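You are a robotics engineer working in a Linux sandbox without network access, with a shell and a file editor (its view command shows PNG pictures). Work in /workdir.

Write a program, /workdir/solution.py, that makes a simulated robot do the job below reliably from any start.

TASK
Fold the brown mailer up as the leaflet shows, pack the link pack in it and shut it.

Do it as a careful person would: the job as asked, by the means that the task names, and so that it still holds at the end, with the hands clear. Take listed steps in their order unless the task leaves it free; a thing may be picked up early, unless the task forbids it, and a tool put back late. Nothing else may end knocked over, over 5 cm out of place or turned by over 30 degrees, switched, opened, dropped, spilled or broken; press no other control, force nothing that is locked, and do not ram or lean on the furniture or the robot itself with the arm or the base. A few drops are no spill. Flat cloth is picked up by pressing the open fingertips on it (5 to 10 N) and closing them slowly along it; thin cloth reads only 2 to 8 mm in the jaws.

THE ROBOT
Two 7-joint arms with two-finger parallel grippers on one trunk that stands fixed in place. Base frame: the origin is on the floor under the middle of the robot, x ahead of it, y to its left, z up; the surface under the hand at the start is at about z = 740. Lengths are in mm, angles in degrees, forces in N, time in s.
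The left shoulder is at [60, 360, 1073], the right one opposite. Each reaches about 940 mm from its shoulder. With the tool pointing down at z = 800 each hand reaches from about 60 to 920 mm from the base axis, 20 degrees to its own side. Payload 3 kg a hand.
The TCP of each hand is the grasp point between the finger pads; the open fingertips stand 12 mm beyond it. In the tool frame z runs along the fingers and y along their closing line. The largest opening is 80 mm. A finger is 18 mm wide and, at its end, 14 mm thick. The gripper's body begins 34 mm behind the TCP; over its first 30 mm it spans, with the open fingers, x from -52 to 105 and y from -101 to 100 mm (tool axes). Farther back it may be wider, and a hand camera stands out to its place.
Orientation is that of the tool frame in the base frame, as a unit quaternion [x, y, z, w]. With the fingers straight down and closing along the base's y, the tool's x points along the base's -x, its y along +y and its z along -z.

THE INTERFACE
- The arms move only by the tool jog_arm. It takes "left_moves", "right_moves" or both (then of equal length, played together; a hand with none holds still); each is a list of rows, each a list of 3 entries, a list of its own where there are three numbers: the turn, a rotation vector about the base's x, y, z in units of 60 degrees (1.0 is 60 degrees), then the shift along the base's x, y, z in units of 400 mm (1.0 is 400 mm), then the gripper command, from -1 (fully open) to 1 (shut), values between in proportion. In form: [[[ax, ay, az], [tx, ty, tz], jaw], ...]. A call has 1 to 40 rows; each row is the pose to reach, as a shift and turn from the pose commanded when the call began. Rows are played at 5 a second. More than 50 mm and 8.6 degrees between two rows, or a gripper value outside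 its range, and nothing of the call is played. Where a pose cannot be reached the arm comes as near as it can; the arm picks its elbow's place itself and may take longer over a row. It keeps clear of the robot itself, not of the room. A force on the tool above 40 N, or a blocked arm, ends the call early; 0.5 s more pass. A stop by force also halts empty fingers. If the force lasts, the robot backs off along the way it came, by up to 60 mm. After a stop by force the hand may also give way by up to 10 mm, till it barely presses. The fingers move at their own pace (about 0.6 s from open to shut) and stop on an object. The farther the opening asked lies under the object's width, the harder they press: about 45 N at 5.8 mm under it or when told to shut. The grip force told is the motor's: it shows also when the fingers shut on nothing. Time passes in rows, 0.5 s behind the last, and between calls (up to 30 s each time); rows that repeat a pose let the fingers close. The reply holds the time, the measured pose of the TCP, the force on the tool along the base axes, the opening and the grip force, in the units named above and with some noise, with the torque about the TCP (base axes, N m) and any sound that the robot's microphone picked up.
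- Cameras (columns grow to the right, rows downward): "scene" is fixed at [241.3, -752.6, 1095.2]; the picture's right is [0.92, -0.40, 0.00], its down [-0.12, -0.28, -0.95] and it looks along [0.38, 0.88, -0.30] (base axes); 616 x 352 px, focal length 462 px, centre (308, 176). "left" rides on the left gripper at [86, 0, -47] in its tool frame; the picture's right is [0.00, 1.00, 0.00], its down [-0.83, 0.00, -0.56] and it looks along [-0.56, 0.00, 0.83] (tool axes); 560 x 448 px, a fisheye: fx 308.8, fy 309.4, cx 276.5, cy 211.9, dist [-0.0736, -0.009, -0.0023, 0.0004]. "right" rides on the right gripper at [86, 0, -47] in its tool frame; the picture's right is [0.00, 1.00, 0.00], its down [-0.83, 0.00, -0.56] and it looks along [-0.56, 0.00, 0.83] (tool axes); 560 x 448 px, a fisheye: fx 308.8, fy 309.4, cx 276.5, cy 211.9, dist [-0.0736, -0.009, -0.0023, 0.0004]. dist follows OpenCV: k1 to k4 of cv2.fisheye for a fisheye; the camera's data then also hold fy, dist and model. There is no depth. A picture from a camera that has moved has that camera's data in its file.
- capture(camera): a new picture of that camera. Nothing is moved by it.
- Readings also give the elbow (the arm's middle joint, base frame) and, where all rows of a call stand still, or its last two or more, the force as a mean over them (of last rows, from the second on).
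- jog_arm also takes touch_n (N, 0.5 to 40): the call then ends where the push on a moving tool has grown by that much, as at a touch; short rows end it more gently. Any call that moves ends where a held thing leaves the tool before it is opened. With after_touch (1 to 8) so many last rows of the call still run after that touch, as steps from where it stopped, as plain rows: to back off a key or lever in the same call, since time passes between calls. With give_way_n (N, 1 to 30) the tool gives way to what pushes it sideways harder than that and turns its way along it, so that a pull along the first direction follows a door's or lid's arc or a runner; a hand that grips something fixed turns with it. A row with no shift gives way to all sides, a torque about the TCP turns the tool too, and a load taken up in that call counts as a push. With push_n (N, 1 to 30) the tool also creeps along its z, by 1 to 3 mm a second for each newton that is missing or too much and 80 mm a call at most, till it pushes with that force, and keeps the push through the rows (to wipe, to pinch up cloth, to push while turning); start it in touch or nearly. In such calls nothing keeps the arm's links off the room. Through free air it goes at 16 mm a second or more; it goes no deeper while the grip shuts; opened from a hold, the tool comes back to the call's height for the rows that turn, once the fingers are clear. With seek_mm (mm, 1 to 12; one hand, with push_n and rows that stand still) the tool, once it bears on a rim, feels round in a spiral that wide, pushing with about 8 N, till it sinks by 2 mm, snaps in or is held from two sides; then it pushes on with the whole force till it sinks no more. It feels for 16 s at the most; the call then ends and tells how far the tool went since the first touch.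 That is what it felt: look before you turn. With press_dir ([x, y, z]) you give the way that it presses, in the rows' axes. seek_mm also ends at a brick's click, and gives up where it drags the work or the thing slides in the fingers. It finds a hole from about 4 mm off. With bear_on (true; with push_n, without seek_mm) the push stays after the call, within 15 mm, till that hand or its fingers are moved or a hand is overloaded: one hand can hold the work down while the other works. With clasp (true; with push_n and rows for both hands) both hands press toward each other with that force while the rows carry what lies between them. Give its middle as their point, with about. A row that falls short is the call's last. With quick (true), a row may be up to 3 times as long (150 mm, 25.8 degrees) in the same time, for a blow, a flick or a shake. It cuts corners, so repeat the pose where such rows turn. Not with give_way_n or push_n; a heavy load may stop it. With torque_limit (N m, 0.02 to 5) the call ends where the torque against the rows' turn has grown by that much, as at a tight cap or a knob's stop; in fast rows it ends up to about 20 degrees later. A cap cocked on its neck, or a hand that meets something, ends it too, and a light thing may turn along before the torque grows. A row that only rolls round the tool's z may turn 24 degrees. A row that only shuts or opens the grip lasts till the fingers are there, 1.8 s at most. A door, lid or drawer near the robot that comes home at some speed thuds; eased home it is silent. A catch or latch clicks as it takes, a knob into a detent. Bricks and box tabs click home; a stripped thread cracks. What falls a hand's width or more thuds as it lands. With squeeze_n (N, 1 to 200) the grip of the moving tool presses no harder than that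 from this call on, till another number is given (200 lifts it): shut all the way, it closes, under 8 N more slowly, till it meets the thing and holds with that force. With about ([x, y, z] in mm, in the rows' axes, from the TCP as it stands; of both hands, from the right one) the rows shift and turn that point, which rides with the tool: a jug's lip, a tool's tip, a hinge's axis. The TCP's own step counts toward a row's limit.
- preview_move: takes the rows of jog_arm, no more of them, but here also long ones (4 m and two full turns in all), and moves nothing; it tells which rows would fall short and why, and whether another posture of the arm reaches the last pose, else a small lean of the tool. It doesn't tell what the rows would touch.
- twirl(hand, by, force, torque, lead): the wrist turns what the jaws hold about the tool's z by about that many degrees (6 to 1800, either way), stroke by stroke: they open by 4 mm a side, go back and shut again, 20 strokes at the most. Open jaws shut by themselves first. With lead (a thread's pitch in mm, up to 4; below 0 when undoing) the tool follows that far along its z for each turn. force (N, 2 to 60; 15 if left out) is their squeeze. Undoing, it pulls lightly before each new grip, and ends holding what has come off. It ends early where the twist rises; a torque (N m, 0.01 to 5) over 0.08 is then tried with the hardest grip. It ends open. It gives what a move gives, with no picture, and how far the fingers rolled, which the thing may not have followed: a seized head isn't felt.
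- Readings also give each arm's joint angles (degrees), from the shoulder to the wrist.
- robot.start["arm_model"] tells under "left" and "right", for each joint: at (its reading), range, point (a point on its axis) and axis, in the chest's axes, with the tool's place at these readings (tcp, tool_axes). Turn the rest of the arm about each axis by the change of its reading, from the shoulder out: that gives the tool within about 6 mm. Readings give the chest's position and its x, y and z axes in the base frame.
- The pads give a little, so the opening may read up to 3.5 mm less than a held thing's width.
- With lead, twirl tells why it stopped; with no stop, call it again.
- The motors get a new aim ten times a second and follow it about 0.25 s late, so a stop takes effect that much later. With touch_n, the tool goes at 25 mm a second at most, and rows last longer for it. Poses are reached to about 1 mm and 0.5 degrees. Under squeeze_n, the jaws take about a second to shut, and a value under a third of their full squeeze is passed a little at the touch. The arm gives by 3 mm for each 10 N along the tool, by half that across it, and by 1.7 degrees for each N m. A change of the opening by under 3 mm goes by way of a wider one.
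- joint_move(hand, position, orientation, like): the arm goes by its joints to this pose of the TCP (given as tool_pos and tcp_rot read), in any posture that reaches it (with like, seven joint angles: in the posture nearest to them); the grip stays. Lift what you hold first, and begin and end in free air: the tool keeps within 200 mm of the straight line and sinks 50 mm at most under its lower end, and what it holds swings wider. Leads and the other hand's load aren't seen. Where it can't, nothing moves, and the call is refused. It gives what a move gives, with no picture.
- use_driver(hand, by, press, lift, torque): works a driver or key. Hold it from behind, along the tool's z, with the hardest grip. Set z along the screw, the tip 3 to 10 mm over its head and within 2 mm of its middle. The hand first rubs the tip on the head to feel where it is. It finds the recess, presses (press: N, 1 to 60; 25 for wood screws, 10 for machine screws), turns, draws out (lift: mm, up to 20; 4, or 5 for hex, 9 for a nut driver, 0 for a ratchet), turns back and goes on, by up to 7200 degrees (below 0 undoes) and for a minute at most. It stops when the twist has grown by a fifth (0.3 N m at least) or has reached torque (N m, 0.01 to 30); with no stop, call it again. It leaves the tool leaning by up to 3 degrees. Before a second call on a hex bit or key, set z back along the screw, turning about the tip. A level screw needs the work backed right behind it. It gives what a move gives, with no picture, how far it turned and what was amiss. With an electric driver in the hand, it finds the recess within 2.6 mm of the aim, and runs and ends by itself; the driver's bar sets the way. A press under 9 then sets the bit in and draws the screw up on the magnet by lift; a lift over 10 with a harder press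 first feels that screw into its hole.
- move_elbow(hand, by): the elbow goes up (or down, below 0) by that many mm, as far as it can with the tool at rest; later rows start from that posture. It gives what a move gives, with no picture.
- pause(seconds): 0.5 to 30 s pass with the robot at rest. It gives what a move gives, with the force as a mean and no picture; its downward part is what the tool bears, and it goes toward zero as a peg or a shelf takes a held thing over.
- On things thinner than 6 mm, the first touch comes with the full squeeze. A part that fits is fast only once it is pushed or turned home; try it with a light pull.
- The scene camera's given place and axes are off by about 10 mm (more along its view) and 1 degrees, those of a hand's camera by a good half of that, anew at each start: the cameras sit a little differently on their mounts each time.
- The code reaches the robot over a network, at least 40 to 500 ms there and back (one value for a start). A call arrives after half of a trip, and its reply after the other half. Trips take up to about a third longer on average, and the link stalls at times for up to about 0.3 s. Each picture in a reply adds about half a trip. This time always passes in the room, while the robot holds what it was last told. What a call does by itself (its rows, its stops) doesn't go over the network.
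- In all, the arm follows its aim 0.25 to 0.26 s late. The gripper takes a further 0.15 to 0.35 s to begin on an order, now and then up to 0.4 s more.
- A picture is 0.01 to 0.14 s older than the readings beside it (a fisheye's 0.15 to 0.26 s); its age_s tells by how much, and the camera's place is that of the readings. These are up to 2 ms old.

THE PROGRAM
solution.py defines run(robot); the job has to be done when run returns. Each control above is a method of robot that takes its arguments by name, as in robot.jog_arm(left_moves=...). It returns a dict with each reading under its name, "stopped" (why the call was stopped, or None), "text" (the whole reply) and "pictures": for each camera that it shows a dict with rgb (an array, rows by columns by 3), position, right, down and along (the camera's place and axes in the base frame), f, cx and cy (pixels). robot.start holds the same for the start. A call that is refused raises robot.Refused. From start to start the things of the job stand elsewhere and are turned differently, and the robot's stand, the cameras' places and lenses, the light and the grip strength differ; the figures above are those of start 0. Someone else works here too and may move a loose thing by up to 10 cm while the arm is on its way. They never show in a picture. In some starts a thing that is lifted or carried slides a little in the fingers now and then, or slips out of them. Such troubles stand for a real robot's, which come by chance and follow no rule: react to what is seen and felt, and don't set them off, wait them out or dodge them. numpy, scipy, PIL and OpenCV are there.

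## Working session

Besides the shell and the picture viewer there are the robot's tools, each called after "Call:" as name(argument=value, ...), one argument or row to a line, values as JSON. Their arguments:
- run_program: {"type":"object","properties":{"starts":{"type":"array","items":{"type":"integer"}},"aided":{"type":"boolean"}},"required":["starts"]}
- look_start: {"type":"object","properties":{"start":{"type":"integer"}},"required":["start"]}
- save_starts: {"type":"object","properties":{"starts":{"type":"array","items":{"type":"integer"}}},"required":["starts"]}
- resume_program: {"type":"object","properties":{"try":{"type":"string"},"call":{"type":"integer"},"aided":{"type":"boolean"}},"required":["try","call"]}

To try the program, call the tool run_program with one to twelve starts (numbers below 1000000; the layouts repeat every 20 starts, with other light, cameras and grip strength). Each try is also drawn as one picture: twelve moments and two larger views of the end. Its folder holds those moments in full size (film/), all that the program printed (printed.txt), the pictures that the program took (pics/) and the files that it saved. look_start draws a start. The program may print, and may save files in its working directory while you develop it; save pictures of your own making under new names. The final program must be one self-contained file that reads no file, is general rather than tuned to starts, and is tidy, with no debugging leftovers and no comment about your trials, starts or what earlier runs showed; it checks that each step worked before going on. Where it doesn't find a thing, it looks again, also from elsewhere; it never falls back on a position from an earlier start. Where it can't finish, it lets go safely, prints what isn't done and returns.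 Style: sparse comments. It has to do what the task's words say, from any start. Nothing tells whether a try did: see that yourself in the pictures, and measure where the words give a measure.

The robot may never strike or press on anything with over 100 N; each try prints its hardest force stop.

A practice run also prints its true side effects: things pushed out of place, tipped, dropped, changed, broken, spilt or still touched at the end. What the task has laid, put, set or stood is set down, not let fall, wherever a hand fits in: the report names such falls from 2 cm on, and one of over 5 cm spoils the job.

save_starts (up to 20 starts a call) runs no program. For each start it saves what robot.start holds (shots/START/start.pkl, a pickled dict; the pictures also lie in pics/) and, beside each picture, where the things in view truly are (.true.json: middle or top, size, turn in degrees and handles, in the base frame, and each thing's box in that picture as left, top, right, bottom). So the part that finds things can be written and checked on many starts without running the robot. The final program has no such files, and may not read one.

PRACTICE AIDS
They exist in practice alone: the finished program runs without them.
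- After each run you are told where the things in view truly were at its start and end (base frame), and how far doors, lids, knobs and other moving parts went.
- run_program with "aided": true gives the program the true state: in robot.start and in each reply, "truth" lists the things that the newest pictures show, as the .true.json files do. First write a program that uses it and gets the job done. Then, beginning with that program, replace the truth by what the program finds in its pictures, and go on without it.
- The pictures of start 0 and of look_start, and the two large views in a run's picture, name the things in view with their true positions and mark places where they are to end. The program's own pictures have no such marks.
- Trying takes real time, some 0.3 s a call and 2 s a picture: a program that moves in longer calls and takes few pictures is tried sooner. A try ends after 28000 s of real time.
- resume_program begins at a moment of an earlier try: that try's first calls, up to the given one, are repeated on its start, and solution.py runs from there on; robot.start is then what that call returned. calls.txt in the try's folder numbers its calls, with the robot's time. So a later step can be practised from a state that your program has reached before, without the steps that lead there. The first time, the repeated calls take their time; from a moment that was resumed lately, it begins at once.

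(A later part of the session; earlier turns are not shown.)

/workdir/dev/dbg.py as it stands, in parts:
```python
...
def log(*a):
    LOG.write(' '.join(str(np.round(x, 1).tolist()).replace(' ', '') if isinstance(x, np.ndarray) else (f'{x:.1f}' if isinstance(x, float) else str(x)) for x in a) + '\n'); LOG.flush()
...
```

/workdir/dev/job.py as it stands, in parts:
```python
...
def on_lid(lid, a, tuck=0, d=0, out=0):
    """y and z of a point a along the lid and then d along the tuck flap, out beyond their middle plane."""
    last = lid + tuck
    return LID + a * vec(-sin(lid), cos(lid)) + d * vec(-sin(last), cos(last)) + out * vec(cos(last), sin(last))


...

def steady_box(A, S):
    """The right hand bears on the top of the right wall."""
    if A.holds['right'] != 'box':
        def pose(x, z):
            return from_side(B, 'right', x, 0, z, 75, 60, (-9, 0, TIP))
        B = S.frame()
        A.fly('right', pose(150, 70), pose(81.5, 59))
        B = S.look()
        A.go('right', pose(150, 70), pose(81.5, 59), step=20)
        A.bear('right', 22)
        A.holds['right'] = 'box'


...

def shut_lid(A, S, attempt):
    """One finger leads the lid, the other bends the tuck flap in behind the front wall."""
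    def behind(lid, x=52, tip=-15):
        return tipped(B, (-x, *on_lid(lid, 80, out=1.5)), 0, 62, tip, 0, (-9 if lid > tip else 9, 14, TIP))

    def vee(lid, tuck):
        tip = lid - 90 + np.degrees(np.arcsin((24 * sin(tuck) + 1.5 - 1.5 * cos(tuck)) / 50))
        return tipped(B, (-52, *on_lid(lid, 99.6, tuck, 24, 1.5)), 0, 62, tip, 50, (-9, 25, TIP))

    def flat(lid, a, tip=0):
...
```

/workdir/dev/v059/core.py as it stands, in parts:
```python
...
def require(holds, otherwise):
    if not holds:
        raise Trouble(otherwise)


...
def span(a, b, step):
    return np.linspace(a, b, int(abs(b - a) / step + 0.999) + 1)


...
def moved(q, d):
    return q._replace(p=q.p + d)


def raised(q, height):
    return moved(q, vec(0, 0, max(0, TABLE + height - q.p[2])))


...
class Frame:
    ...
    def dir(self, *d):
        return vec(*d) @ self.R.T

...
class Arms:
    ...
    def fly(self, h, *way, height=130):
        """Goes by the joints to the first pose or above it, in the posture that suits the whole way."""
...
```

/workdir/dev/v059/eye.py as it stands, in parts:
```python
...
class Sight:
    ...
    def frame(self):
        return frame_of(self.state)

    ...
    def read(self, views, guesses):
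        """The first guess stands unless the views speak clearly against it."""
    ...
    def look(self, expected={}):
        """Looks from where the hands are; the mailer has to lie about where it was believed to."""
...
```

```bash
cd /workdir && python3 - <<'E'
s=open('dev/job.py').read()
s=s.replace('''def shut_lid(A, S, attempt):
''','''def push_lid_back(A, S):
    """The tuck flap only bends in while the lid springs back against the fingers."""
    def pose(lid):
        y, z = on_lid(lid, 99.6, S.state['tuck'], 42, 1.5)
        return B.pose((-30, y - 14, z - 18), 180)
    B, lid = S.frame(), S.state['back'] - 90 + S.state['lid']
    before = moved(pose(lid), B.dir(0, -15, 0))
    A.fly('left', before, pose(-60), height=170)
    A.go('left', raised(before, 170)._replace(w=0), before, *map(pose, span(lid, -60, 8)), step=10)
    A.go('left', *map(pose, span(-60, 10, 10)), moved(pose(10), B.dir(0, -30, 20)), step=15)
    S.look({'lid': -10})
    require(S.state['lid'] < 20, 'the lid does not stay back')


def shut_lid(A, S, attempt):
''')
s=s.replace('''    steady_box(A, S)
    B, first = S.frame()''','''    steady_box(A, S)
    if S.state['lid'] > 20:
        push_lid_back(A, S)
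    B, first = S.frame()''')
open('dev/job.py','w').write(s)
E
cat > dev/x_inj2.py <<'E'

_go = Arms.go; FIRED = []
def go(A, h, *way, **kw):
    f = sys._getframe(1); L = f.f_locals
    if f.f_code.co_name == 'shut_lid' and len(way) == 8 and 'step' in kw and kw['step'] == 4 and len(FIRED) < 2:
        FIRED.append(1); vee = L['vee']; log('! INJECTED lid')
        return _go(A, h, *[vee(a, min(b, 80)) for a, b in ((48, 0), (48, 30), (50, 60), (53, 85), (57, 105), (62, 112), (67, 112), (71, 108))], **kw)
    return _go(A, h, *way, **kw)
Arms.go = go
E
EXTRA=dev/x_inj2.py ./mkd 061_start15 11
```

```text
061_start15 call 349
```

Call:
resume_program(
  try="061_start15",
  call=349,
  aided=true,
)

```text
start 15: the program ran to its end; ended at 948 s after 87 calls; force stops 1, the hardest at 43 N; side effects: pk links was dropped, not set down; link pack was let fall 6 cm into its place; picture: runs/062_start15/film.png
truly, at the start (base frame, mm): brown mailer middle [607.0, -3.0, 741.0], turned 154.0 degrees; link pack middle [518.0, 335.0, 755.0], turned 89.0 degrees; brown mailer inside top [605.0, -6.0, 743.0], turned 154.0 degrees; leaflet middle [897.0, -163.0, 873.0], turned -98.0 degrees; brown mailer left back ear middle [666.0, -114.0, 741.0], turned to 0.0 degrees (shut 90.0, open 0.0); brown mailer left lid wing middle [620.0, -177.0, 741.0], turned to 0.0 degrees (shut 90.0, open 0.0); brown mailer left wall top middle [728.0, -62.0, 741.0], turned to -0.0 degrees (shut 90.0, open 0.0); brown mailer left outer wall middle [704.0, -50.0, 741.0], turned to -0.0 degrees (shut 90.0, open 0.0); brown mailer left inner wall middle [752.0, -74.0, 741.0], turned to 0.0 degrees (shut 90.0, open 0.0); brown mailer lid middle [541.0, -137.0,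 741.0], turned to -0.0 degrees (shut 90.0, open 0.0); brown mailer back wall middle [574.0, -71.0, 741.0], turned to -0.0 degrees (shut 90.0, open 0.0); brown mailer right front ear middle [549.0, 109.0, 741.0], turned to -0.0 degrees (shut 90.0, open 0.0); brown mailer tuck flap middle [510.0, -200.0, 741.0], turned to -0.0 degrees (shut 90.0, open 0.0); brown mailer left front ear middle [732.0, 19.0, 741.0], turned to -0.0 degrees (shut 90.0, open 0.0); brown mailer right inner wall middle [463.0, 69.0, 741.0], turned to 0.0 degrees (shut 90.0, open 0.0); brown mailer right wall top middle [486.0, 57.0, 741.0], turned to -0.0 degrees (shut 90.0, open 0.0)
truly, at the end (base frame, mm): brown mailer middle [429.0, -66.0, 741.0], turned -62.0 degrees; link pack middle [428.0, -60.0, 758.0], turned 118.0 degrees; brown mailer inside top [432.0, -64.0, 743.0], turned -62.0 degrees; brown mailer right inner wall middle [477.0, -156.0, 793.0], turned to 67.2 degrees (shut 90.0, open 0.0); brown mailer right lid wing middle [482.0, -117.0, 836.0], turned to 95.7 degrees (shut 90.0, open 0.0); brown mailer right wall top middle [486.0, -172.0, 776.0], turned to 35.8 degrees (shut 90.0, open 0.0); brown mailer tuck flap middle [439.0, -61.0, 897.0], turned to 47.3 degrees (shut 90.0, open 0.0); brown mailer right front ear middle [442.0, -151.0, 764.0], turned to 87.1 degrees (shut 90.0, open 0.0); brown mailer right outer wall middle [477.0, -155.0, 757.0], turned to 41.0 degrees (shut 90.0, open 0.0); brown mailer left lid wing middle [414.0, 10.0, 836.0], turned to 85.2 degrees (shut 90.0, open 0.0); brown mailer lid middle [464.0, -47.0, 838.0], turned to 11.1 degrees (shut 90.0, open 0.0); brown mailer front wall middle [384.0, -90.0, 765.0], turned to 91.5 degrees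 (shut 90.0, open 0.0); brown mailer left wall top middle [391.0, 5.0, 789.0], turned to 90.9 degrees (shut 90.0, open 0.0); brown mailer left outer wall middle [389.0, 8.0, 766.0], turned to 89.4 degrees (shut 90.0, open 0.0); brown mailer left inner wall middle [393.0, 2.0, 766.0], turned to 88.2 degrees (shut 90.0, open 0.0); brown mailer back wall middle [474.0, -42.0, 766.0], turned to 91.5 degrees (shut 90.0, open 0.0)
truly, parts that move: brown mailer left back ear turns from 90 (shut) to 0 (open) degrees: 0 at the start, -42.5 to 172 on the way, 89.4 at the end; brown mailer left lid wing turns from 90 (shut) to 0 (open) degrees: 0 at the start, -0.3 to 154.8 on the way, 85.2 at the end; brown mailer left wall top turns from 90 (shut) to 0 (open) degrees: -0 at the start, -0.2 to 98.4 on the way, 90.9 at the end; brown mailer left outer wall turns from 90 (shut) to 0 (open) degrees: -0 at the start, -0 to 90.5 on the way, 89.4 at the end; brown mailer left inner wall turns from 90 (shut) to 0 (open) degrees: 0 at the start, 0 to 105.1 on the way, 88.2 at the end; brown mailer lid turns from 90 (shut) to 0 (open) degrees: -0 at the start, -81.7 to 67.7 on the way, 11.1 at the end; brown mailer back wall turns from 90 (shut) to 0 (open) degrees: -0 at the start, -0 to 152.6 on the way, 91.5 at the end; brown mailer right front ear turns from 90 (shut) to 0 (open) degrees: -0 at the start, -65.4 to 165 on the way, 87.1 at the end
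Not done: shut the lid. Reason: the mailer is not to be made out.
```

```bash
cd /workdir && head -14 runs/062_start15/log.txt | cut -c1-190; grep '^!' runs/062_start15/log.txt | cut -c1-140
```

```text
== 11 shut the lid call 349 t 678.3 F88 B87 L-44 T54 lt91 li88 lw85 rbe94 rfe90 ro48 rt58 ri66 rw93
  350 o shut_lid:546 L [7.3,0.7,189.1] F [0,0,0] w 77.6 | F88 B87 L-44 T54 lt91 li88 lw85 rbe94 rfe91 ro48 rt57 ri66 rw93 [475.0, -77.0, 741.0] -90.0
  351 o shut_lid:546 L [-97.4,82.3,208.4] F [0,0,1] w 77.6 | F88 B87 L-44 T54 lt91 li88 lw85 rbe96 rfe92 ro49 rt57 ri66 rw93 [475.0, -77.0, 741.0] -90.0
  352 o shut_lid:546 L [-134.3,132.9,194.8] F [0,1,0] w 77.6 | F88 B87 L-44 T54 lt91 li88 lw85 rbe96 rfe93 ro49 rt57 ri66 rw93 [475.0, -77.0, 741.0] -90.0
# look 354 shut_lid:547 m=0.023 d [2.2,0.6,0.3] L-46/-44 T56/54 lbe92/0 lfe92/0 lo89/0 lw91/85 rbe92/96 ro89/49 rt92/57 ri87/66 3.8s
  355 o shut_lid:548 L [-55.5,133.3,75.6] F [1,1,1] w 0.0 | F88 B87 L-44 T54 lbe89 lt91 li88 lw85 rbe98 rfe95 ro49 rt57 ri66 rw93 [476.0, -77.0, 741.0] -90.0
  356 o shut_lid:549 L [-47.7,9.8,104.0] F [-2,2,9] w 0.0 | F88 B87 L43 T54 lbe89 lo89 lt91 li88 lw85 rbe128 rfe126 ro59 rt22 ri101 rw148 [473.0, -76.0, 741.0] -88.0
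! INJECTED lid
  357 o shut_lid:550 L [-46.6,-31.6,78.6] F [0,-2,10] w 50.6 | F88 B87 L63 T97 lbe89 lfe89 lo89 lt91 li88 lw88 rbe129 rfe126 ro60 rt21 ri102 rw172 [473.0, -76.0, 741.0] -88.0
  358 o shut_lid:550 L [-46.8,-32.3,76.9] F [-1,-1,10] w 50.7 | F88 B87 L64 T98 lbe89 lfe89 lo89 lt91 li88 lw88 rbe129 rfe126 ro60 rt18 ri104 rw172 [473.0, -76.0, 741.0] -88.0
  359 o shut_lid:551 L [-47.1,-35.7,77.5] F [0,6,26] w 51.9 | F88 B87 L68 T76 lbe89 lfe89 lo89 lt91 li88 lw88 rbe129 rfe128 ro62 rt9 ri113 rw172 [473.0, -76.0, 741.0] -88.0
  360 o shut_lid:552 L [-47.0,-34.6,80.1] F [-1,-1,11] w 51.1 | F88 B87 L65 T82 lbe89 lfe89 lo89 lt91 li88 lw88 rbe128 rfe128 ro61 rt17 ri105 rw172 [473.0, -76.0, 741.0] -88.0
  361 o shut_lid:553 L [-47.0,-35.6,91.9] F [1,-1,2] w 50.2 | F88 B87 L58 T75 lbe89 lfe89 lo89 lt91 li88 lw88 rbe127 rfe125 ro59 rt31 ri92 rw172 [473.0, -76.0, 741.0] -88.0
  362 o shut_lid:554 L [-48.0,-36.1,161.3] F [0,0,0] w 50.1 | F92 B92 L35 T55 lbe89 lfe89 lo89 lt91 li88 lw85 rbe121 rfe120 ro58 rt35 ri88 rw142 [473.0, -77.0, 741.0] -88.0
! INJECTED lid
! TROUBLE 367 shut_lid:558 the lid does not stay shut
! TROUBLE 382 push_lid_back:523<shut_lid:544 the mailer does not look as it should
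! INJECTED lid
! STOP 407 shut_lid:550 stopped in row 1 (left hand): the force on the tool passed its limit at 43 N (the readings are from after the stop);
! TROUBLE 407 shut_lid:550 stopped in row 1 (left hand): the force on the tool passed its limit at 43 N (the readings are from after the sto
! TROUBLE 425 shut_lid:546 the left arm cannot reach
! TROUBLE 434  the mailer is not to be made out
! GAVE UP the mailer is not to be made out
```

```bash
cd /workdir && EXTRA=dev/x_inj2.py ./mkd
```

```text
(no output)
```

Call:
run_program(
  starts=[8,17],
  aided=true,
)

```text
start 8: the program ran to its end; ended at 876 s after 419 calls; force stops 0; side effects: none; picture: runs/063_start8/film.png
truly, at the start (base frame, mm): brown mailer middle [411.0, -36.0, 741.0], turned 32.0 degrees; link pack middle [449.0, 352.0, 755.0], turned -164.0 degrees; brown mailer inside top [409.0, -32.0, 743.0], turned 32.0 degrees; leaflet middle [753.0, -2.0, 873.0], turned -105.0 degrees; brown mailer right front ear middle [537.0, -44.0, 741.0], turned to -0.0 degrees (shut 90.0, open 0.0); brown mailer right lid wing middle [406.0, 139.0, 741.0], turned to 0.0 degrees (shut 90.0, open 0.0); brown mailer right inner wall middle [548.0, 50.0, 741.0], turned to 0.0 degrees (shut 90.0, open 0.0); brown mailer right wall top middle [525.0, 36.0, 741.0], turned to -0.0 degrees (shut 90.0, open 0.0); brown mailer front wall middle [451.0, -99.0, 741.0], turned to 0.0 degrees (shut 90.0, open 0.0); brown mailer right outer wall middle [502.0, 22.0, 741.0], turned to -0.0 degrees (shut 90.0, open 0.0); brown mailer right back ear middle [458.0, 81.0, 741.0], turned to 0.0 degrees (shut 90.0, open 0.0); brown mailer tuck flap middle [294.0, 150.0, 741.0], turned to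 -0.0 degrees (shut 90.0, open 0.0); brown mailer lid middle [331.0, 91.0, 741.0], turned to -0.0 degrees (shut 90.0, open 0.0); brown mailer back wall middle [371.0, 28.0, 741.0], turned to -0.0 degrees (shut 90.0, open 0.0); brown mailer left front ear middle [364.0, -153.0, 741.0], turned to -0.0 degrees (shut 90.0, open 0.0); brown mailer left lid wing middle [255.0, 44.0, 741.0], turned to 0.0 degrees (shut 90.0, open 0.0)
truly, at the end (base frame, mm): brown mailer inside top [399.0, -78.0, 743.0], turned -90.0 degrees; brown mailer right wall top middle [395.0, -158.0, 789.0], turned to 95.0 degrees (shut 90.0, open 0.0); brown mailer right outer wall middle [395.0, -161.0, 766.0], turned to 89.4 degrees (shut 90.0, open 0.0); brown mailer right lid wing middle [396.0, -150.0, 770.0], turned to 89.4 degrees (shut 90.0, open 0.0); brown mailer right inner wall middle [395.0, -154.0, 766.0], turned to 84.1 degrees (shut 90.0, open 0.0); brown mailer right front ear middle [363.0, -158.0, 766.0], turned to 89.4 degrees (shut 90.0, open 0.0); brown mailer lid middle [396.0, -78.0, 787.0], turned to 92.4 degrees (shut 90.0, open 0.0); brown mailer left wall top middle [395.0, 3.0, 790.0], turned to 89.5 degrees (shut 90.0, open 0.0); brown mailer back wall middle [446.0, -78.0, 766.0], turned to 90.2 degrees (shut 90.0, open 0.0); brown mailer left outer wall middle [395.0, 6.0, 766.0], turned to 89.4 degrees (shut 90.0, open 0.0); brown mailer tuck flap middle [347.0, -78.0, 764.0], turned to 86.7 degrees (shut 90.0, open 0.0); brown mailer front wall middle [341.0, -77.0, 765.0], turned to 85.3 degrees (shut 90.0, open 0.0); brown mailer left inner wall middle [395.0, -1.0, 766.0], turned to 89.7 degrees (shut 90.0, open 0.0); brown mailer left lid wing middle [396.0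, -5.0, 770.0], turned to 88.6 degrees (shut 90.0, open 0.0); brown mailer left front ear middle [364.0, 3.0, 766.0], turned to 89.4 degrees (shut 90.0, open 0.0)
truly, parts that move: brown mailer right front ear turns from 90 (shut) to 0 (open) degrees: -0 at the start, -63 to 166.3 on the way, 89.4 at the end; brown mailer right lid wing turns from 90 (shut) to 0 (open) degrees: 0 at the start, 0 to 162.7 on the way, 89.4 at the end; brown mailer right inner wall turns from 90 (shut) to 0 (open) degrees: 0 at the start, 0 to 109.1 on the way, 84.1 at the end; brown mailer right wall top turns from 90 (shut) to 0 (open) degrees: -0 at the start, -0.4 to 98.6 on the way, 95 at the end; brown mailer front wall turns from 90 (shut) to 0 (open) degrees: 0 at the start, 0 to 156.1 on the way, 85.3 at the end; brown mailer right outer wall turns from 90 (shut) to 0 (open) degrees: -0 at the start, -0 to 90.5 on the way, 89.4 at the end; brown mailer right back ear turns from 90 (shut) to 0 (open) degrees: 0 at the start, -52.1 to 172 on the way, 89.6 at the end; brown mailer tuck flap turns from 90 (shut) to 0 (open) degrees: -0 at the start, -0.6 to 105 on the way, 86.7 at the end

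start 17: the program ran to its end; ended at 879 s after 417 calls; force stops 0; side effects: none; picture: runs/063_start17/film.png
truly, at the start (base frame, mm): brown mailer middle [598.0, -18.0, 742.0], turned -131.0 degrees; link pack middle [580.0, 340.0, 755.0], turned -104.0 degrees; brown mailer inside top [601.0, -20.0, 743.0], turned -131.0 degrees; brown mailer right back ear middle [586.0, -143.0, 742.0], turned to -0.0 degrees (shut 90.0, open 0.0); brown mailer right outer wall middle [527.0, -98.0, 742.0], turned to -0.0 degrees (shut 90.0, open 0.0); brown mailer right wall top middle [509.0, -119.0, 742.0], turned to -0.0 degrees (shut 90.0, open 0.0); brown mailer right inner wall middle [491.0, -139.0, 742.0], turned to -0.0 degrees (shut 90.0, open 0.0); brown mailer right lid wing middle [652.0, -184.0, 742.0], turned to 0.0 degrees (shut 90.0, open 0.0); brown mailer back wall middle [654.0, -68.0, 742.0], turned to 0.0 degrees (shut 90.0, open 0.0); brown mailer right front ear middle [475.0, -45.0, 742.0], turned to -0.0 degrees (shut 90.0, open 0.0); brown mailer lid middle [710.0, -116.0, 742.0], turned to -0.0 degrees (shut 90.0, open 0.0); brown mailer front wall middle [541.0, 32.0, 742.0], turned to 0.0 degrees (shut 90.0, open 0.0); brown mailer left front ear middle [609.0, 108.0, 742.0], turned to -0.0 degrees (shut 90.0, open 0.0); brown mailer tuck flap middle [763.0, -163.0, 741.0], turned to 0.0 degrees (shut 90.0, open 0.0); brown mailer left back ear middle [721.0, 10.0, 742.0], turned to 0.0 degrees (shut 90.0, open 0.0); brown mailer left outer wall middle [668.0, 63.0, 742.0], turned to -0.0 degrees (shut 90.0, open 0.0)
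truly, at the end (base frame, mm): brown mailer inside top [483.0, -71.0, 743.0], turned -89.0 degrees; brown mailer right wall top middle [479.0, -152.0, 789.0], turned to 94.9 degrees (shut 90.0, open 0.0); brown mailer right front ear middle [448.0, -152.0, 766.0], turned to 89.4 degrees (shut 90.0, open 0.0); brown mailer right outer wall middle [479.0, -155.0, 766.0], turned to 89.4 degrees (shut 90.0, open 0.0); brown mailer right lid wing middle [479.0, -143.0, 770.0], turned to 91.2 degrees (shut 90.0, open 0.0); brown mailer right inner wall middle [479.0, -148.0, 766.0], turned to 84.2 degrees (shut 90.0, open 0.0); brown mailer left wall top middle [478.0, 9.0, 790.0], turned to 90.5 degrees (shut 90.0, open 0.0); brown mailer lid middle [479.0, -71.0, 787.0], turned to 91.1 degrees (shut 90.0, open 0.0); brown mailer left outer wall middle [478.0, 12.0, 766.0], turned to 89.4 degrees (shut 90.0, open 0.0); brown mailer front wall middle [425.0, -72.0, 765.0], turned to 85.2 degrees (shut 90.0, open 0.0); brown mailer tuck flap middle [430.0, -72.0, 764.0], turned to 88.3 degrees (shut 90.0, open 0.0); brown mailer left front ear middle [446.0, 8.0, 766.0], turned to 89.4 degrees (shut 90.0, open 0.0); brown mailer left inner wall middle [478.0, 5.0, 766.0], turned to 88.6 degrees (shut 90.0, open 0.0); brown mailer left lid wing middle [478.0, 1.0, 770.0], turned to 90.2 degrees (shut 90.0, open 0.0)
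truly, parts that move: brown mailer right back ear turns from 90 (shut) to 0 (open) degrees: -0 at the start, -48.9 to 170.9 on the way, 89.4 at the end; brown mailer right outer wall turns from 90 (shut) to 0 (open) degrees: -0 at the start, -0.1 to 90.4 on the way, 89.4 at the end; brown mailer right wall top turns from 90 (shut) to 0 (open) degrees: -0 at the start, -2 to 98.3 on the way, 94.9 at the end; brown mailer right inner wall turns from 90 (shut) to 0 (open) degrees: -0 at the start, -0 to 108.1 on the way, 84.2 at the end; brown mailer right lid wing turns from 90 (shut) to 0 (open) degrees: 0 at the start, 0 to 166.5 on the way, 91.2 at the end; brown mailer back wall turns from 90 (shut) to 0 (open) degrees: 0 at the start, 0 to 154.1 on the way, 91.6 at the end; brown mailer right front ear turns from 90 (shut) to 0 (open) degrees: -0 at the start, -56.8 to 164 on the way, 89.4 at the end; brown mailer lid turns from 90 (shut) to 0 (open) degrees: -0 at the start, -82.4 to 91.1 on the way, 91.1 at the end
```

```bash
cd /workdir; ./sm 063 | cut -c1-120; grep -E 'push_lid_back|shut_lid:550' runs/063_start8/log.txt | sed -E 's/l[bf]e[0-9-]+ |r[bf]e[0-9-]+ |[lr][oti][0-9]+ //g' | cut -c1-140; python3 dev/near.py 063
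```

```text
## 063_start8
! INJECTED lid
! TROUBLE 351 shut_lid:558 the lid does not stay shut
! INJECTED lid
! TROUBLE 385 shut_lid:558 the lid does not stay shut
== end 419 875.1 F85 B90 L92 T87
## 063_start17
! STOP 271 fold_wing:427 row 1 (left hand): the held thing left the tool
! INJECTED lid
! TROUBLE 351 shut_lid:558 the lid does not stay shut
! INJECTED lid
! TROUBLE 384 shut_lid:558 the lid does not stay shut
== end 417 877.8 F85 B92 L91 T88
  341 o shut_lid:550 L [-47.6,-32.1,75.7] F [0,-3,1] w 50.7 | F88 B86 L68 T84 lw88 rw90 [394.0, -76.0, 741.0] -90.0
  342 o shut_lid:550 L [-47.4,-32.7,75.1] F [0,-1,1] w 50.7 | F88 B86 L68 T83 lw88 rw90 [394.0, -76.0, 741.0] -90.0
  362 o push_lid_back:520<shut_lid:544 L [-29.8,-92.6,157.7] F [1,1,1] w 50.6 | F88 B92 L45 T48 lw88 rw90 [394.0, -77.0, 741.0] -90.0
  363 o push_lid_back:521<shut_lid:544 L [-31.0,134.4,121.6] F [1,-2,0] w 0.3 | F88 B85 L-54 T37 lw88 rw90 [394.0, -77.0, 741.0] -90.0
  364 o push_lid_back:522<shut_lid:544 L [-30.0,-43.6,174.3] F [1,0,-1] w 0.3 | F88 B85 L-10 T42 lw88 rw90 [394.0, -77.0, 741.0] -90.0
# look 366 push_lid_back:523<shut_lid:544 m=0.007 d [1.4,0.1,-0.5] L-11/-10 T47/42 0.7s
  374 o shut_lid:550 L [-47.5,-32.5,76.4] F [-1,-2,1] w 49.9 | F88 B85 L67 T84 lw88 rw90 [394.0, -77.0, 741.0] -90.0
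  375 o shut_lid:550 L [-47.4,-33.0,74.6] F [0,-2,1] w 49.9 | F88 B85 L69 T83 lw88 rw90 [394.0, -77.0, 741.0] -90.0
  396 o push_lid_back:520<shut_lid:544 L [-29.9,-92.8,158.0] F [0,0,-1] w 49.7 | F88 B92 L45 T47 lw88 rw90 [394.0, -77.0, 741.0] -90.0
  397 o push_lid_back:521<shut_lid:544 L [-29.9,136.2,121.6] F [-2,-2,0] w 0.0 | F88 B85 L-54 T35 lw88 rw90 [394.0, -77.0, 741.0] -90.0
  398 o push_lid_back:522<shut_lid:544 L [-30.4,-43.2,173.2] F [-1,0,-1] w 0.0 | F88 B85 L-11 T42 lw88 rw90 [395.0, -77.0, 741.0] -90.0
# look 400 push_lid_back:523<shut_lid:544 m=0.006 d [0.7,-0.5,-0.3] L-12/-11 T46/42 0.5s
  408 o shut_lid:550 L [-47.3,-22.3,71.0] F [0,-4,2] w 50.4 | F88 B85 L71 T105 lw88 rw89 [395.0, -77.0, 741.0] -90.0
  409 o shut_lid:550 L [-47.4,-22.2,70.2] F [1,-3,2] w 50.4 | F88 B85 L72 T105 lw88 rw89 [395.0, -77.0, 741.0] -90.0
063_start17
063_start8
   posture 14 survey:19 off 14
   elbow 137 take_front:173<hold_for:260 left 44 gap []
   elbow 224 slip_under:194<roll_side:340 left 59 gap []
   posture 231 roll_side:353 off 20
```

```bash
cd /workdir && sed -i '1i """Folds the mailer, lays the link pack in it and shuts it; lengths in mm, angles in degrees, forces in N."""' dev/core.py && ./mk core eye job && mkdir -p dev/v064 && cp dev/core.py dev/eye.py dev/job.py solution.py dev/v064/ && python3 - <<'E'
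import ast,re,collections
src=open('/workdir/solution.py').read(); t=ast.parse(src)
names=collections.Counter(re.findall(r'[A-Za-z_]\w*',src))
defs=[n.name for n in ast.walk(t) if isinstance(n,(ast.FunctionDef,ast.ClassDef))]+[x.id for n in ast.walk(t) if isinstance(n,ast.Assign) for g in n.targets for x in ast.walk(g) if isinstance(x,ast.Name)]
print('used once:',sorted({d for d in defs if names[d]<2}))
for f in ast.walk(t):
    if isinstance(f,ast.FunctionDef):
        st={x.id for x in ast.walk(f) if isinstance(x,ast.Name) and isinstance(x.ctx,ast.Store)}; ld={x.id for x in ast.walk(f) if isinstance(x,ast.Name) and isinstance(x.ctx,ast.Load)}
        if st-ld-{'_'}: print(f.name,st-ld-{'_'})
print(len(src.splitlines()),'lines; forbidden:',re.findall(r'truth|open\(|pickle|debug|TODO',src))
E
head -4 solution.py; md5sum solution.py
```

```text
used once: ['run']
1264 lines; forbidden: []
"""Folds the mailer, lays the link pack in it and shuts it; lengths in mm, angles in degrees, forces in N."""
import re
from collections import namedtuple
from itertools import product
f8c31c9f849443aa04fd195cef3bd6c3  solution.py
```

Call:
run_program(
  starts=[100,101,102,103,104,105,106,107,108,109],
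)

```text
start 100: the program ran to its end; ended at 714 s after 361 calls; force stops 0; side effects: none; picture: runs/064_start100/film.png
truly, at the start (base frame, mm): brown mailer middle [512.0, -82.0, 741.0], turned 119.0 degrees; link pack middle [705.0, 158.0, 755.0], turned 112.0 degrees; brown mailer inside top [508.0, -84.0, 743.0], turned 119.0 degrees; brown mailer left back ear middle [497.0, -207.0, 741.0], turned to 0.0 degrees (shut 90.0, open 0.0); brown mailer left lid wing middle [424.0, -233.0, 741.0], turned to 0.0 degrees (shut 90.0, open 0.0); brown mailer left outer wall middle [565.0, -175.0, 741.0], turned to -0.0 degrees (shut 90.0, open 0.0); brown mailer back wall middle [446.0, -119.0, 741.0], turned to -0.0 degrees (shut 90.0, open 0.0); brown mailer left wall top middle [578.0, -199.0, 741.0], turned to -0.0 degrees (shut 90.0, open 0.0); brown mailer lid middle [381.0, -155.0, 741.0], turned to -0.0 degrees (shut 90.0, open 0.0); brown mailer left inner wall middle [591.0, -222.0, 741.0], turned to -0.0 degrees (shut 90.0, open 0.0); brown mailer tuck flap middle [320.0, -190.0, 741.0], turned to -0.0 degrees (shut 90.0, open 0.0); brown mailer left front ear middle [626.0, -134.0, 741.0], turned to -0.0 degrees (shut 90.0, open 0.0); brown mailer right front ear middle [526.0, 44.0, 741.0], turned to -0.0 degrees (shut 90.0, open 0.0); brown mailer right inner wall middle [432.0, 59.0, 741.0], turned to 0.0 degrees (shut 90.0, open 0.0); brown mailer right lid wing middle [337.0, -78.0, 741.0], turned to 0.0 degrees (shut 90.0, open 0.0); brown mailer front wall middle [577.0, -45.0, 741.0], turned to 0.0 degrees (shut 90.0, open 0.0)
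truly, at the end (base frame, mm): brown mailer inside top [448.0, -107.0, 743.0], turned -91.0 degrees; brown mailer right wall top middle [443.0, -187.0, 789.0], turned to 95.1 degrees (shut 90.0, open 0.0); brown mailer right outer wall middle [443.0, -190.0, 766.0], turned to 89.4 degrees (shut 90.0, open 0.0); brown mailer right lid wing middle [443.0, -179.0, 770.0], turned to 89.8 degrees (shut 90.0, open 0.0); brown mailer right front ear middle [412.0, -186.0, 766.0], turned to 89.4 degrees (shut 90.0, open 0.0); brown mailer right inner wall middle [443.0, -183.0, 766.0], turned to 84.1 degrees (shut 90.0, open 0.0); brown mailer lid middle [445.0, -107.0, 787.0], turned to 91.0 degrees (shut 90.0, open 0.0); brown mailer back wall middle [495.0, -108.0, 766.0], turned to 91.6 degrees (shut 90.0, open 0.0); brown mailer tuck flap middle [395.0, -106.0, 765.0], turned to 88.4 degrees (shut 90.0, open 0.0); brown mailer front wall middle [391.0, -106.0, 765.0], turned to 85.3 degrees (shut 90.0, open 0.0); brown mailer left wall top middle [446.0, -26.0, 790.0], turned to 90.4 degrees (shut 90.0, open 0.0); brown mailer left outer wall middle [446.0, -23.0, 766.0], turned to 89.4 degrees (shut 90.0, open 0.0); brown mailer left lid wing middle [446.0, -34.0, 770.0], turned to 88.6 degrees (shut 90.0, open 0.0); brown mailer left front ear middle [415.0, -26.0, 766.0], turned to 89.4 degrees (shut 90.0, open 0.0); brown mailer left inner wall middle [446.0, -30.0, 766.0], turned to 88.7 degrees (shut 90.0, open 0.0)
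truly, parts that move: brown mailer left back ear turns from 90 (shut) to 0 (open) degrees: 0 at the start, -58.5 to 172 on the way, 89.4 at the end; brown mailer left lid wing turns from 90 (shut) to 0 (open) degrees: 0 at the start, -0.4 to 160.6 on the way, 88.6 at the end; brown mailer left outer wall turns from 90 (shut) to 0 (open) degrees: -0 at the start, -0 to 90.3 on the way, 89.4 at the end; brown mailer back wall turns from 90 (shut) to 0 (open) degrees: -0 at the start, -0 to 156.7 on the way, 91.6 at the end; brown mailer left wall top turns from 90 (shut) to 0 (open) degrees: -0 at the start, -0.5 to 98.7 on the way, 90.4 at the end; brown mailer lid turns from 90 (shut) to 0 (open) degrees: -0 at the start, -80.6 to 91 on the way, 91 at the end; brown mailer left inner wall turns from 90 (shut) to 0 (open) degrees: -0 at the start, -0 to 110.5 on the way, 88.7 at the end; brown mailer tuck flap turns from 90 (shut) to 0 (open) degrees: -0 at the start, -0.2 to 109.5 on the way, 88.4 at the end

start 101: the program ran to its end; ended at 764 s after 354 calls; force stops 0; side effects: none; picture: runs/064_start101/film.png
truly, at the start (base frame, mm): brown mailer middle [491.0, -103.0, 741.0], turned -124.0 degrees; link pack middle [579.0, 228.0, 755.0], turned 115.0 degrees; brown mailer inside top [494.0, -105.0, 743.0], turned -124.0 degrees; brown mailer right back ear middle [496.0, -229.0, 741.0], turned to 0.0 degrees (shut 90.0, open 0.0); brown mailer right outer wall middle [431.0, -192.0, 741.0], turned to -0.0 degrees (shut 90.0, open 0.0); brown mailer back wall middle [554.0, -145.0, 741.0], turned to -0.0 degrees (shut 90.0, open 0.0); brown mailer right wall top middle [416.0, -215.0, 741.0], turned to -0.0 degrees (shut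 90.0, open 0.0); brown mailer right lid wing middle [567.0, -261.0, 741.0], turned to 0.0 degrees (shut 90.0, open 0.0); brown mailer right inner wall middle [401.0, -237.0, 741.0], turned to 0.0 degrees (shut 90.0, open 0.0); brown mailer lid middle [615.0, -186.0, 741.0], turned to -0.0 degrees (shut 90.0, open 0.0); brown mailer right front ear middle [373.0, -146.0, 741.0], turned to -0.0 degrees (shut 90.0, open 0.0); brown mailer front wall middle [429.0, -61.0, 741.0], turned to 0.0 degrees (shut 90.0, open 0.0); brown mailer left back ear middle [609.0, -59.0, 741.0], turned to 0.0 degrees (shut 90.0, open 0.0); brown mailer left outer wall middle [551.0, -14.0, 741.0], turned to -0.0 degrees (shut 90.0, open 0.0); brown mailer tuck flap middle [673.0, -225.0, 741.0], turned to -0.0 degrees (shut 90.0, open 0.0); brown mailer left lid wing middle [666.0, -113.0, 741.0], turned to 0.0 degrees (shut 90.0, open 0.0)
truly, at the end (base frame, mm): brown mailer inside top [479.0, -72.0, 743.0], turned -91.0 degrees; brown mailer right wall top middle [474.0, -153.0, 789.0], turned to 95.0 degrees (shut 90.0, open 0.0); brown mailer right outer wall middle [474.0, -156.0, 766.0], turned to 89.4 degrees (shut 90.0, open 0.0); brown mailer right front ear middle [443.0, -152.0, 766.0], turned to 89.4 degrees (shut 90.0, open 0.0); brown mailer right inner wall middle [474.0, -149.0, 766.0], turned to 84.1 degrees (shut 90.0, open 0.0); brown mailer right lid wing middle [474.0, -143.0, 770.0], turned to 92.9 degrees (shut 90.0, open 0.0); brown mailer lid middle [475.0, -72.0, 787.0], turned to 90.9 degrees (shut 90.0, open 0.0); brown mailer left wall top middle [475.0, 8.0, 789.0], turned to 90.9 degrees (shut 90.0, open 0.0); brown mailer front wall middle [421.0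, -72.0, 765.0], turned to 85.2 degrees (shut 90.0, open 0.0); brown mailer tuck flap middle [426.0, -72.0, 765.0], turned to 88.4 degrees (shut 90.0, open 0.0); brown mailer left outer wall middle [475.0, 11.0, 766.0], turned to 89.4 degrees (shut 90.0, open 0.0); brown mailer left front ear middle [444.0, 8.0, 766.0], turned to 89.4 degrees (shut 90.0, open 0.0); brown mailer left inner wall middle [475.0, 4.0, 766.0], turned to 88.3 degrees (shut 90.0, open 0.0); brown mailer left lid wing middle [475.0, 0.0, 770.0], turned to 89.5 degrees (shut 90.0, open 0.0); brown mailer back wall middle [526.0, -73.0, 766.0], turned to 91.6 degrees (shut 90.0, open 0.0)
truly, parts that move: brown mailer right back ear turns from 90 (shut) to 0 (open) degrees: 0 at the start, -50.3 to 172 on the way, 89.4 at the end; brown mailer right outer wall turns from 90 (shut) to 0 (open) degrees: -0 at the start, -0 to 90.5 on the way, 89.4 at the end; brown mailer back wall turns from 90 (shut) to 0 (open) degrees: -0 at the start, -0 to 154.5 on the way, 91.6 at the end; brown mailer right wall top turns from 90 (shut) to 0 (open) degrees: -0 at the start, -0.3 to 98.7 on the way, 95 at the end; brown mailer right lid wing turns from 90 (shut) to 0 (open) degrees: 0 at the start, 0 to 172 on the way, 92.9 at the end; brown mailer right inner wall turns from 90 (shut) to 0 (open) degrees: 0 at the start, 0 to 110.5 on the way, 84.1 at the end; brown mailer lid turns from 90 (shut) to 0 (open) degrees: -0 at the start, -81.4 to 91 on the way, 90.9 at the end; brown mailer right front ear turns from 90 (shut) to 0 (open) degrees: -0 at the start, -60.9 to 160.4 on the way, 89.4 at the end

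start 102: the program ran to its end; ended at 795 s after 396 calls; force stops 0; side effects: none; picture: runs/064_start102/film.png
truly, at the start (base frame, mm): brown mailer middle [409.0, 27.0, 741.0], turned -142.0 degrees; link pack middle [501.0, 256.0, 755.0], turned 55.0 degrees; brown mailer inside top [412.0, 24.0, 743.0], turned -142.0 degrees; brown mailer tuck flap middle [545.0, -146.0, 741.0], turned to -0.0 degrees (shut 90.0, open 0.0); brown mailer lid middle [502.0, -91.0, 741.0], turned to -0.0 degrees (shut 90.0, open 0.0); brown mailer left lid wing middle [572.0, -36.0, 741.0], turned to 0.0 degrees (shut 90.0, open 0.0); brown mailer right lid wing middle [432.0, -146.0, 741.0], turned to 0.0 degrees (shut 90.0, open 0.0); brown mailer back wall middle [456.0, -33.0, 741.0], turned to -0.0 degrees (shut 90.0, open 0.0); brown mailer left front ear middle [444.0, 148.0, 741.0], turned to -0.0 degrees (shut 90.0, open 0.0); brown mailer left back ear middle [535.0, 32.0, 741.0], turned to 0.0 degrees (shut 90.0, open 0.0); leaflet middle [801.0, 53.0, 873.0], turned -86.0 degrees; brown mailer right back ear middle [375.0, -94.0, 741.0], turned to 0.0 degrees (shut 90.0, open 0.0); brown mailer left inner wall middle [536.0, 127.0, 741.0], turned to 0.0 degrees (shut 90.0, open 0.0); brown mailer left wall top middle [515.0, 110.0, 741.0], turned to -0.0 degrees (shut 90.0, open 0.0); brown mailer front wall middle [363.0, 86.0, 741.0], turned to 0.0 degrees (shut 90.0, open 0.0); brown mailer left outer wall middle [494.0, 93.0, 741.0], turned to -0.0 degrees (shut 90.0, open 0.0)
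truly, at the end (base frame, mm): brown mailer middle [481.0, -74.0, 741.0], turned -91.0 degrees; brown mailer inside top [485.0, -74.0, 743.0], turned -91.0 degrees; brown mailer right wall top middle [480.0, -154.0, 789.0], turned to 95.0 degrees (shut 90.0, open 0.0); brown mailer right front ear middle [449.0, -153.0, 766.0], turned to 89.4 degrees (shut 90.0, open 0.0); brown mailer right outer wall middle [480.0, -157.0, 766.0], turned to 89.4 degrees (shut 90.0, open 0.0); brown mailer right lid wing middle [480.0, -145.0, 770.0], turned to 91.1 degrees (shut 90.0, open 0.0); brown mailer right inner wall middle [480.0, -150.0, 766.0], turned to 84.2 degrees (shut 90.0, open 0.0); brown mailer lid middle [482.0, -74.0, 787.0], turned to 90.9 degrees (shut 90.0, open 0.0); brown mailer left wall top middle [482.0, 7.0, 790.0], turned to 89.7 degrees (shut 90.0, open 0.0); brown mailer front wall middle [428.0, -73.0, 765.0], turned to 85.2 degrees (shut 90.0, open 0.0); brown mailer tuck flap middle [432.0, -73.0, 765.0], turned to 88.4 degrees (shut 90.0, open 0.0); brown mailer left outer wall middle [482.0, 10.0, 766.0], turned to 89.4 degrees (shut 90.0, open 0.0); brown mailer left front ear middle [451.0, 7.0, 766.0], turned to 89.4 degrees (shut 90.0, open 0.0); brown mailer left inner wall middle [482.0, 3.0, 766.0], turned to 89.5 degrees (shut 90.0, open 0.0); brown mailer back wall middle [532.0, -74.0, 766.0], turned to 91.6 degrees (shut 90.0, open 0.0); brown mailer left lid wing middle [482.0, -1.0, 770.0], turned to 89.1 degrees (shut 90.0, open 0.0)
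truly, parts that move: brown mailer tuck flap turns from 90 (shut) to 0 (open) degrees: -0 at the start, -0.3 to 110.4 on the way, 88.4 at the end; brown mailer lid turns from 90 (shut) to 0 (open) degrees: -0 at the start, -83 to 91 on the way, 90.9 at the end; brown mailer left lid wing turns from 90 (shut) to 0 (open) degrees: 0 at the start, 0 to 161.7 on the way, 89.1 at the end; brown mailer right lid wing turns from 90 (shut) to 0 (open) degrees: 0 at the start, 0 to 164.8 on the way, 91.1 at the end; brown mailer back wall turns from 90 (shut) to 0 (open) degrees: -0 at the start, -0.1 to 154.8 on the way, 91.6 at the end; brown mailer left front ear turns from 90 (shut) to 0 (open) degrees: -0 at the start, -57.3 to 165.3 on the way, 89.4 at the end; brown mailer left back ear turns from 90 (shut) to 0 (open) degrees: 0 at the start, -50.5 to 172 on the way, 89.4 at the end; brown mailer right back ear turns from 90 (shut) to 0 (open) degrees: 0 at the start, -50.5 to 172 on the way, 89.4 at the end

start 103: the program ran to its end; ended at 727 s after 351 calls; force stops 0; side effects: none; picture: runs/064_start103/film.png
truly, at the start (base frame, mm): brown mailer middle [502.0, 66.0, 741.0], turned -177.0 degrees; link pack middle [399.0, 254.0, 755.0], turned -56.0 degrees; brown mailer inside top [502.0, 62.0, 743.0], turned -177.0 degrees; leaflet middle [799.0, -20.0, 873.0], turned -90.0 degrees; brown mailer left lid wing middle [598.0, -80.0, 741.0], turned to 0.0 degrees (shut 90.0, open 0.0); brown mailer lid middle [509.0, -83.0, 741.0], turned to -0.0 degrees (shut 90.0, open 0.0); brown mailer tuck flap middle [512.0, -153.0, 741.0], turned to -0.0 degrees (shut 90.0, open 0.0); brown mailer left back ear middle [607.0, -3.0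, 741.0], turned to 0.0 degrees (shut 90.0, open 0.0); brown mailer back wall middle [505.0, -9.0, 741.0], turned to -0.0 degrees (shut 90.0, open 0.0); brown mailer right lid wing middle [420.0, -88.0, 741.0], turned to 0.0 degrees (shut 90.0, open 0.0); brown mailer left outer wall middle [609.0, 71.0, 741.0], turned to -0.0 degrees (shut 90.0, open 0.0); brown mailer left wall top middle [637.0, 72.0, 741.0], turned to -0.0 degrees (shut 90.0, open 0.0); brown mailer front wall middle [499.0, 141.0, 741.0], turned to 0.0 degrees (shut 90.0, open 0.0); brown mailer left inner wall middle [663.0, 74.0, 741.0], turned to 0.0 degrees (shut 90.0, open 0.0); brown mailer right back ear middle [403.0, -13.0, 741.0], turned to 0.0 degrees (shut 90.0, open 0.0); brown mailer right front ear middle [397.0, 136.0, 741.0], turned to -0.0 degrees (shut 90.0, open 0.0)
truly, at the end (base frame, mm): brown mailer inside top [481.0, -74.0, 743.0], turned -90.0 degrees; brown mailer right wall top middle [477.0, -155.0, 789.0], turned to 94.9 degrees (shut 90.0, open 0.0); brown mailer right outer wall middle [477.0, -158.0, 766.0], turned to 89.4 degrees (shut 90.0, open 0.0); brown mailer right front ear middle [446.0, -154.0, 766.0], turned to 89.4 degrees (shut 90.0, open 0.0); brown mailer right lid wing middle [477.0, -146.0, 770.0], turned to 92.3 degrees (shut 90.0, open 0.0); brown mailer right inner wall middle [477.0, -151.0, 766.0], turned to 84.2 degrees (shut 90.0, open 0.0); brown mailer lid middle [477.0, -74.0, 787.0], turned to 91.0 degrees (shut 90.0, open 0.0); brown mailer left wall top middle [477.0, 6.0, 790.0], turned to 90.3 degrees (shut 90.0, open 0.0); brown mailer front wall middle [424.0, -74.0, 765.0], turned to 85.2 degrees (shut 90.0, open 0.0); brown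 mailer tuck flap middle [428.0, -75.0, 765.0], turned to 88.3 degrees (shut 90.0, open 0.0); brown mailer left outer wall middle [477.0, 9.0, 766.0], turned to 89.4 degrees (shut 90.0, open 0.0); brown mailer left front ear middle [446.0, 6.0, 766.0], turned to 89.4 degrees (shut 90.0, open 0.0); brown mailer back wall middle [528.0, -74.0, 766.0], turned to 91.6 degrees (shut 90.0, open 0.0); brown mailer left inner wall middle [477.0, 2.0, 766.0], turned to 88.8 degrees (shut 90.0, open 0.0); brown mailer left lid wing middle [477.0, -3.0, 770.0], turned to 91.8 degrees (shut 90.0, open 0.0)
truly, parts that move: brown mailer left lid wing turns from 90 (shut) to 0 (open) degrees: 0 at the start, -0.4 to 164 on the way, 91.8 at the end; brown mailer lid turns from 90 (shut) to 0 (open) degrees: -0 at the start, -86 to 91 on the way, 91 at the end; brown mailer tuck flap turns from 90 (shut) to 0 (open) degrees: -0 at the start, -0.3 to 109 on the way, 88.3 at the end; brown mailer left back ear turns from 90 (shut) to 0 (open) degrees: 0 at the start, -46 to 172 on the way, 89.4 at the end; brown mailer back wall turns from 90 (shut) to 0 (open) degrees: -0 at the start, -0 to 153.4 on the way, 91.6 at the end; brown mailer right lid wing turns from 90 (shut) to 0 (open) degrees: 0 at the start, -0.3 to 162.7 on the way, 92.3 at the end; brown mailer left outer wall turns from 90 (shut) to 0 (open) degrees: -0 at the start, -0 to 90.6 on the way, 89.4 at the end; brown mailer left wall top turns from 90 (shut) to 0 (open) degrees: -0 at the start, -0.5 to 97.9 on the way, 90.3 at the end

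start 104: the program ran to its end; ended at 825 s after 354 calls; force stops 0; side effects: none; picture: runs/064_start104/film.png
truly, at the start (base frame, mm): brown mailer middle [422.0, -69.0, 741.0], turned -118.0 degrees; link pack middle [486.0, 260.0, 755.0], turned -82.0 degrees; brown mailer inside top [426.0, -71.0, 743.0], turned -118.0 degrees; brown mailer tuck flap middle [616.0, -172.0, 741.0], turned to -0.0 degrees (shut 90.0, open 0.0); brown mailer right lid wing middle [514.0, -218.0, 741.0], turned to 0.0 degrees (shut 90.0, open 0.0); brown mailer lid middle [554.0, -139.0, 741.0], turned to -0.0 degrees (shut 90.0, open 0.0); brown mailer right back ear middle [440.0, -194.0, 741.0], turned to 0.0 degrees (shut 90.0, open 0.0); brown mailer left lid wing middle [597.0, -61.0, 741.0], turned to 0.0 degrees (shut 90.0, open 0.0); brown mailer back wall middle [489.0, -104.0, 741.0], turned to -0.0 degrees (shut 90.0, open 0.0); leaflet middle [744.0, 14.0, 873.0], turned -81.0 degrees; brown mailer left back ear middle [535.0, -14.0, 741.0], turned to 0.0 degrees (shut 90.0, open 0.0); brown mailer right outer wall middle [372.0, -164.0, 741.0], turned to -0.0 degrees (shut 90.0, open 0.0); brown mailer right wall top middle [359.0, -188.0, 741.0], turned to -0.0 degrees (shut 90.0, open 0.0); brown mailer right inner wall middle [347.0, -212.0, 741.0], turned to 0.0 degrees (shut 90.0, open 0.0); brown mailer left outer wall middle [472.0, 26.0, 741.0], turned to -0.0 degrees (shut 90.0, open 0.0); brown mailer right front ear middle [309.0, -125.0, 741.0], turned to -0.0 degrees (shut 90.0, open 0.0)
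truly, at the end (base frame, mm): brown mailer inside top [417.0, -76.0, 743.0], turned -91.0 degrees; brown mailer right wall top middle [411.0, -156.0, 789.0], turned to 94.9 degrees (shut 90.0, open 0.0); brown mailer right outer wall middle [411.0, -159.0, 766.0], turned to 89.4 degrees (shut 90.0, open 0.0); brown mailer right lid wing middle [411.0, -148.0, 770.0], turned to 90.9 degrees (shut 90.0, open 0.0); brown mailer right inner wall middle [411.0, -152.0, 766.0], turned to 84.2 degrees (shut 90.0, open 0.0); brown mailer right front ear middle [380.0, -155.0, 766.0], turned to 89.4 degrees (shut 90.0, open 0.0); brown mailer lid middle [413.0, -76.0, 787.0], turned to 90.9 degrees (shut 90.0, open 0.0); brown mailer left wall top middle [415.0, 4.0, 789.0], turned to 90.9 degrees (shut 90.0, open 0.0); brown mailer back wall middle [464.0, -77.0, 766.0], turned to 91.6 degrees (shut 90.0, open 0.0); brown mailer left outer wall middle [415.0, 8.0, 766.0], turned to 89.4 degrees (shut 90.0, open 0.0); brown mailer tuck flap middle [364.0, -75.0, 765.0], turned to 88.4 degrees (shut 90.0, open 0.0); brown mailer front wall middle [360.0, -75.0, 765.0], turned to 85.2 degrees (shut 90.0, open 0.0); brown mailer left inner wall middle [415.0, 0.0, 766.0], turned to 88.3 degrees (shut 90.0, open 0.0); brown mailer left front ear middle [383.0, 5.0, 766.0], turned to 89.4 degrees (shut 90.0, open 0.0); brown mailer left lid wing middle [414.0, -4.0, 770.0], turned to 91.6 degrees (shut 90.0, open 0.0)
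truly, parts that move: brown mailer tuck flap turns from 90 (shut) to 0 (open) degrees: -0 at the start, -1.1 to 108.7 on the way, 88.4 at the end; brown mailer right lid wing turns from 90 (shut) to 0 (open) degrees: 0 at the start, -0.5 to 163 on the way, 90.9 at the end; brown mailer lid turns from 90 (shut) to 0 (open) degrees: -0 at the start, -84.8 to 91 on the way, 90.9 at the end; brown mailer right back ear turns from 90 (shut) to 0 (open) degrees: 0 at the start, -53.3 to 172 on the way, 89.4 at the end; brown mailer left lid wing turns from 90 (shut) to 0 (open) degrees: 0 at the start, -1.5 to 163.6 on the way, 91.6 at the end; brown mailer back wall turns from 90 (shut) to 0 (open) degrees: -0 at the start, -0 to 155 on the way, 91.6 at the end; brown mailer left back ear turns from 90 (shut) to 0 (open) degrees: 0 at the start, -53.3 to 172 on the way, 89.4 at the end; brown mailer right outer wall turns from 90 (shut) to 0 (open) degrees: -0 at the start, -0 to 90.7 on the way, 89.4 at the end

start 105: the program ran to its end; ended at 695 s after 347 calls; force stops 0; side effects: none; picture: runs/064_start105/film.png
truly, at the start (base frame, mm): brown mailer middle [530.0, -34.0, 741.0], turned -170.0 degrees; link pack middle [593.0, 280.0, 755.0], turned -172.0 degrees; brown mailer inside top [531.0, -38.0, 743.0], turned -170.0 degrees; brown mailer lid middle [557.0, -181.0, 741.0], turned to -0.0 degrees (shut 90.0, open 0.0); brown mailer tuck flap middle [569.0, -250.0, 741.0], turned to -0.0 degrees (shut 90.0, open 0.0); brown mailer right lid wing middle [469.0, -198.0, 741.0], turned to 0.0 degrees (shut 90.0, open 0.0); brown mailer back wall middle [543.0, -108.0, 741.0], turned to -0.0 degrees (shut 90.0, open 0.0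); brown mailer left lid wing middle [644.0, -166.0, 741.0], turned to 0.0 degrees (shut 90.0, open 0.0); brown mailer right back ear middle [443.0, -125.0, 741.0], turned to 0.0 degrees (shut 90.0, open 0.0); brown mailer left back ear middle [644.0, -89.0, 741.0], turned to 0.0 degrees (shut 90.0, open 0.0); brown mailer right outer wall middle [424.0, -53.0, 741.0], turned to -0.0 degrees (shut 90.0, open 0.0); brown mailer right wall top middle [397.0, -58.0, 741.0], turned to -0.0 degrees (shut 90.0, open 0.0); brown mailer left outer wall middle [636.0, -15.0, 741.0], turned to -0.0 degrees (shut 90.0, open 0.0); brown mailer right inner wall middle [371.0, -62.0, 741.0], turned to 0.0 degrees (shut 90.0, open 0.0); brown mailer left wall top middle [663.0, -10.0, 741.0], turned to -0.0 degrees (shut 90.0, open 0.0); brown mailer front wall middle [517.0, 40.0, 741.0], turned to 0.0 degrees (shut 90.0, open 0.0)
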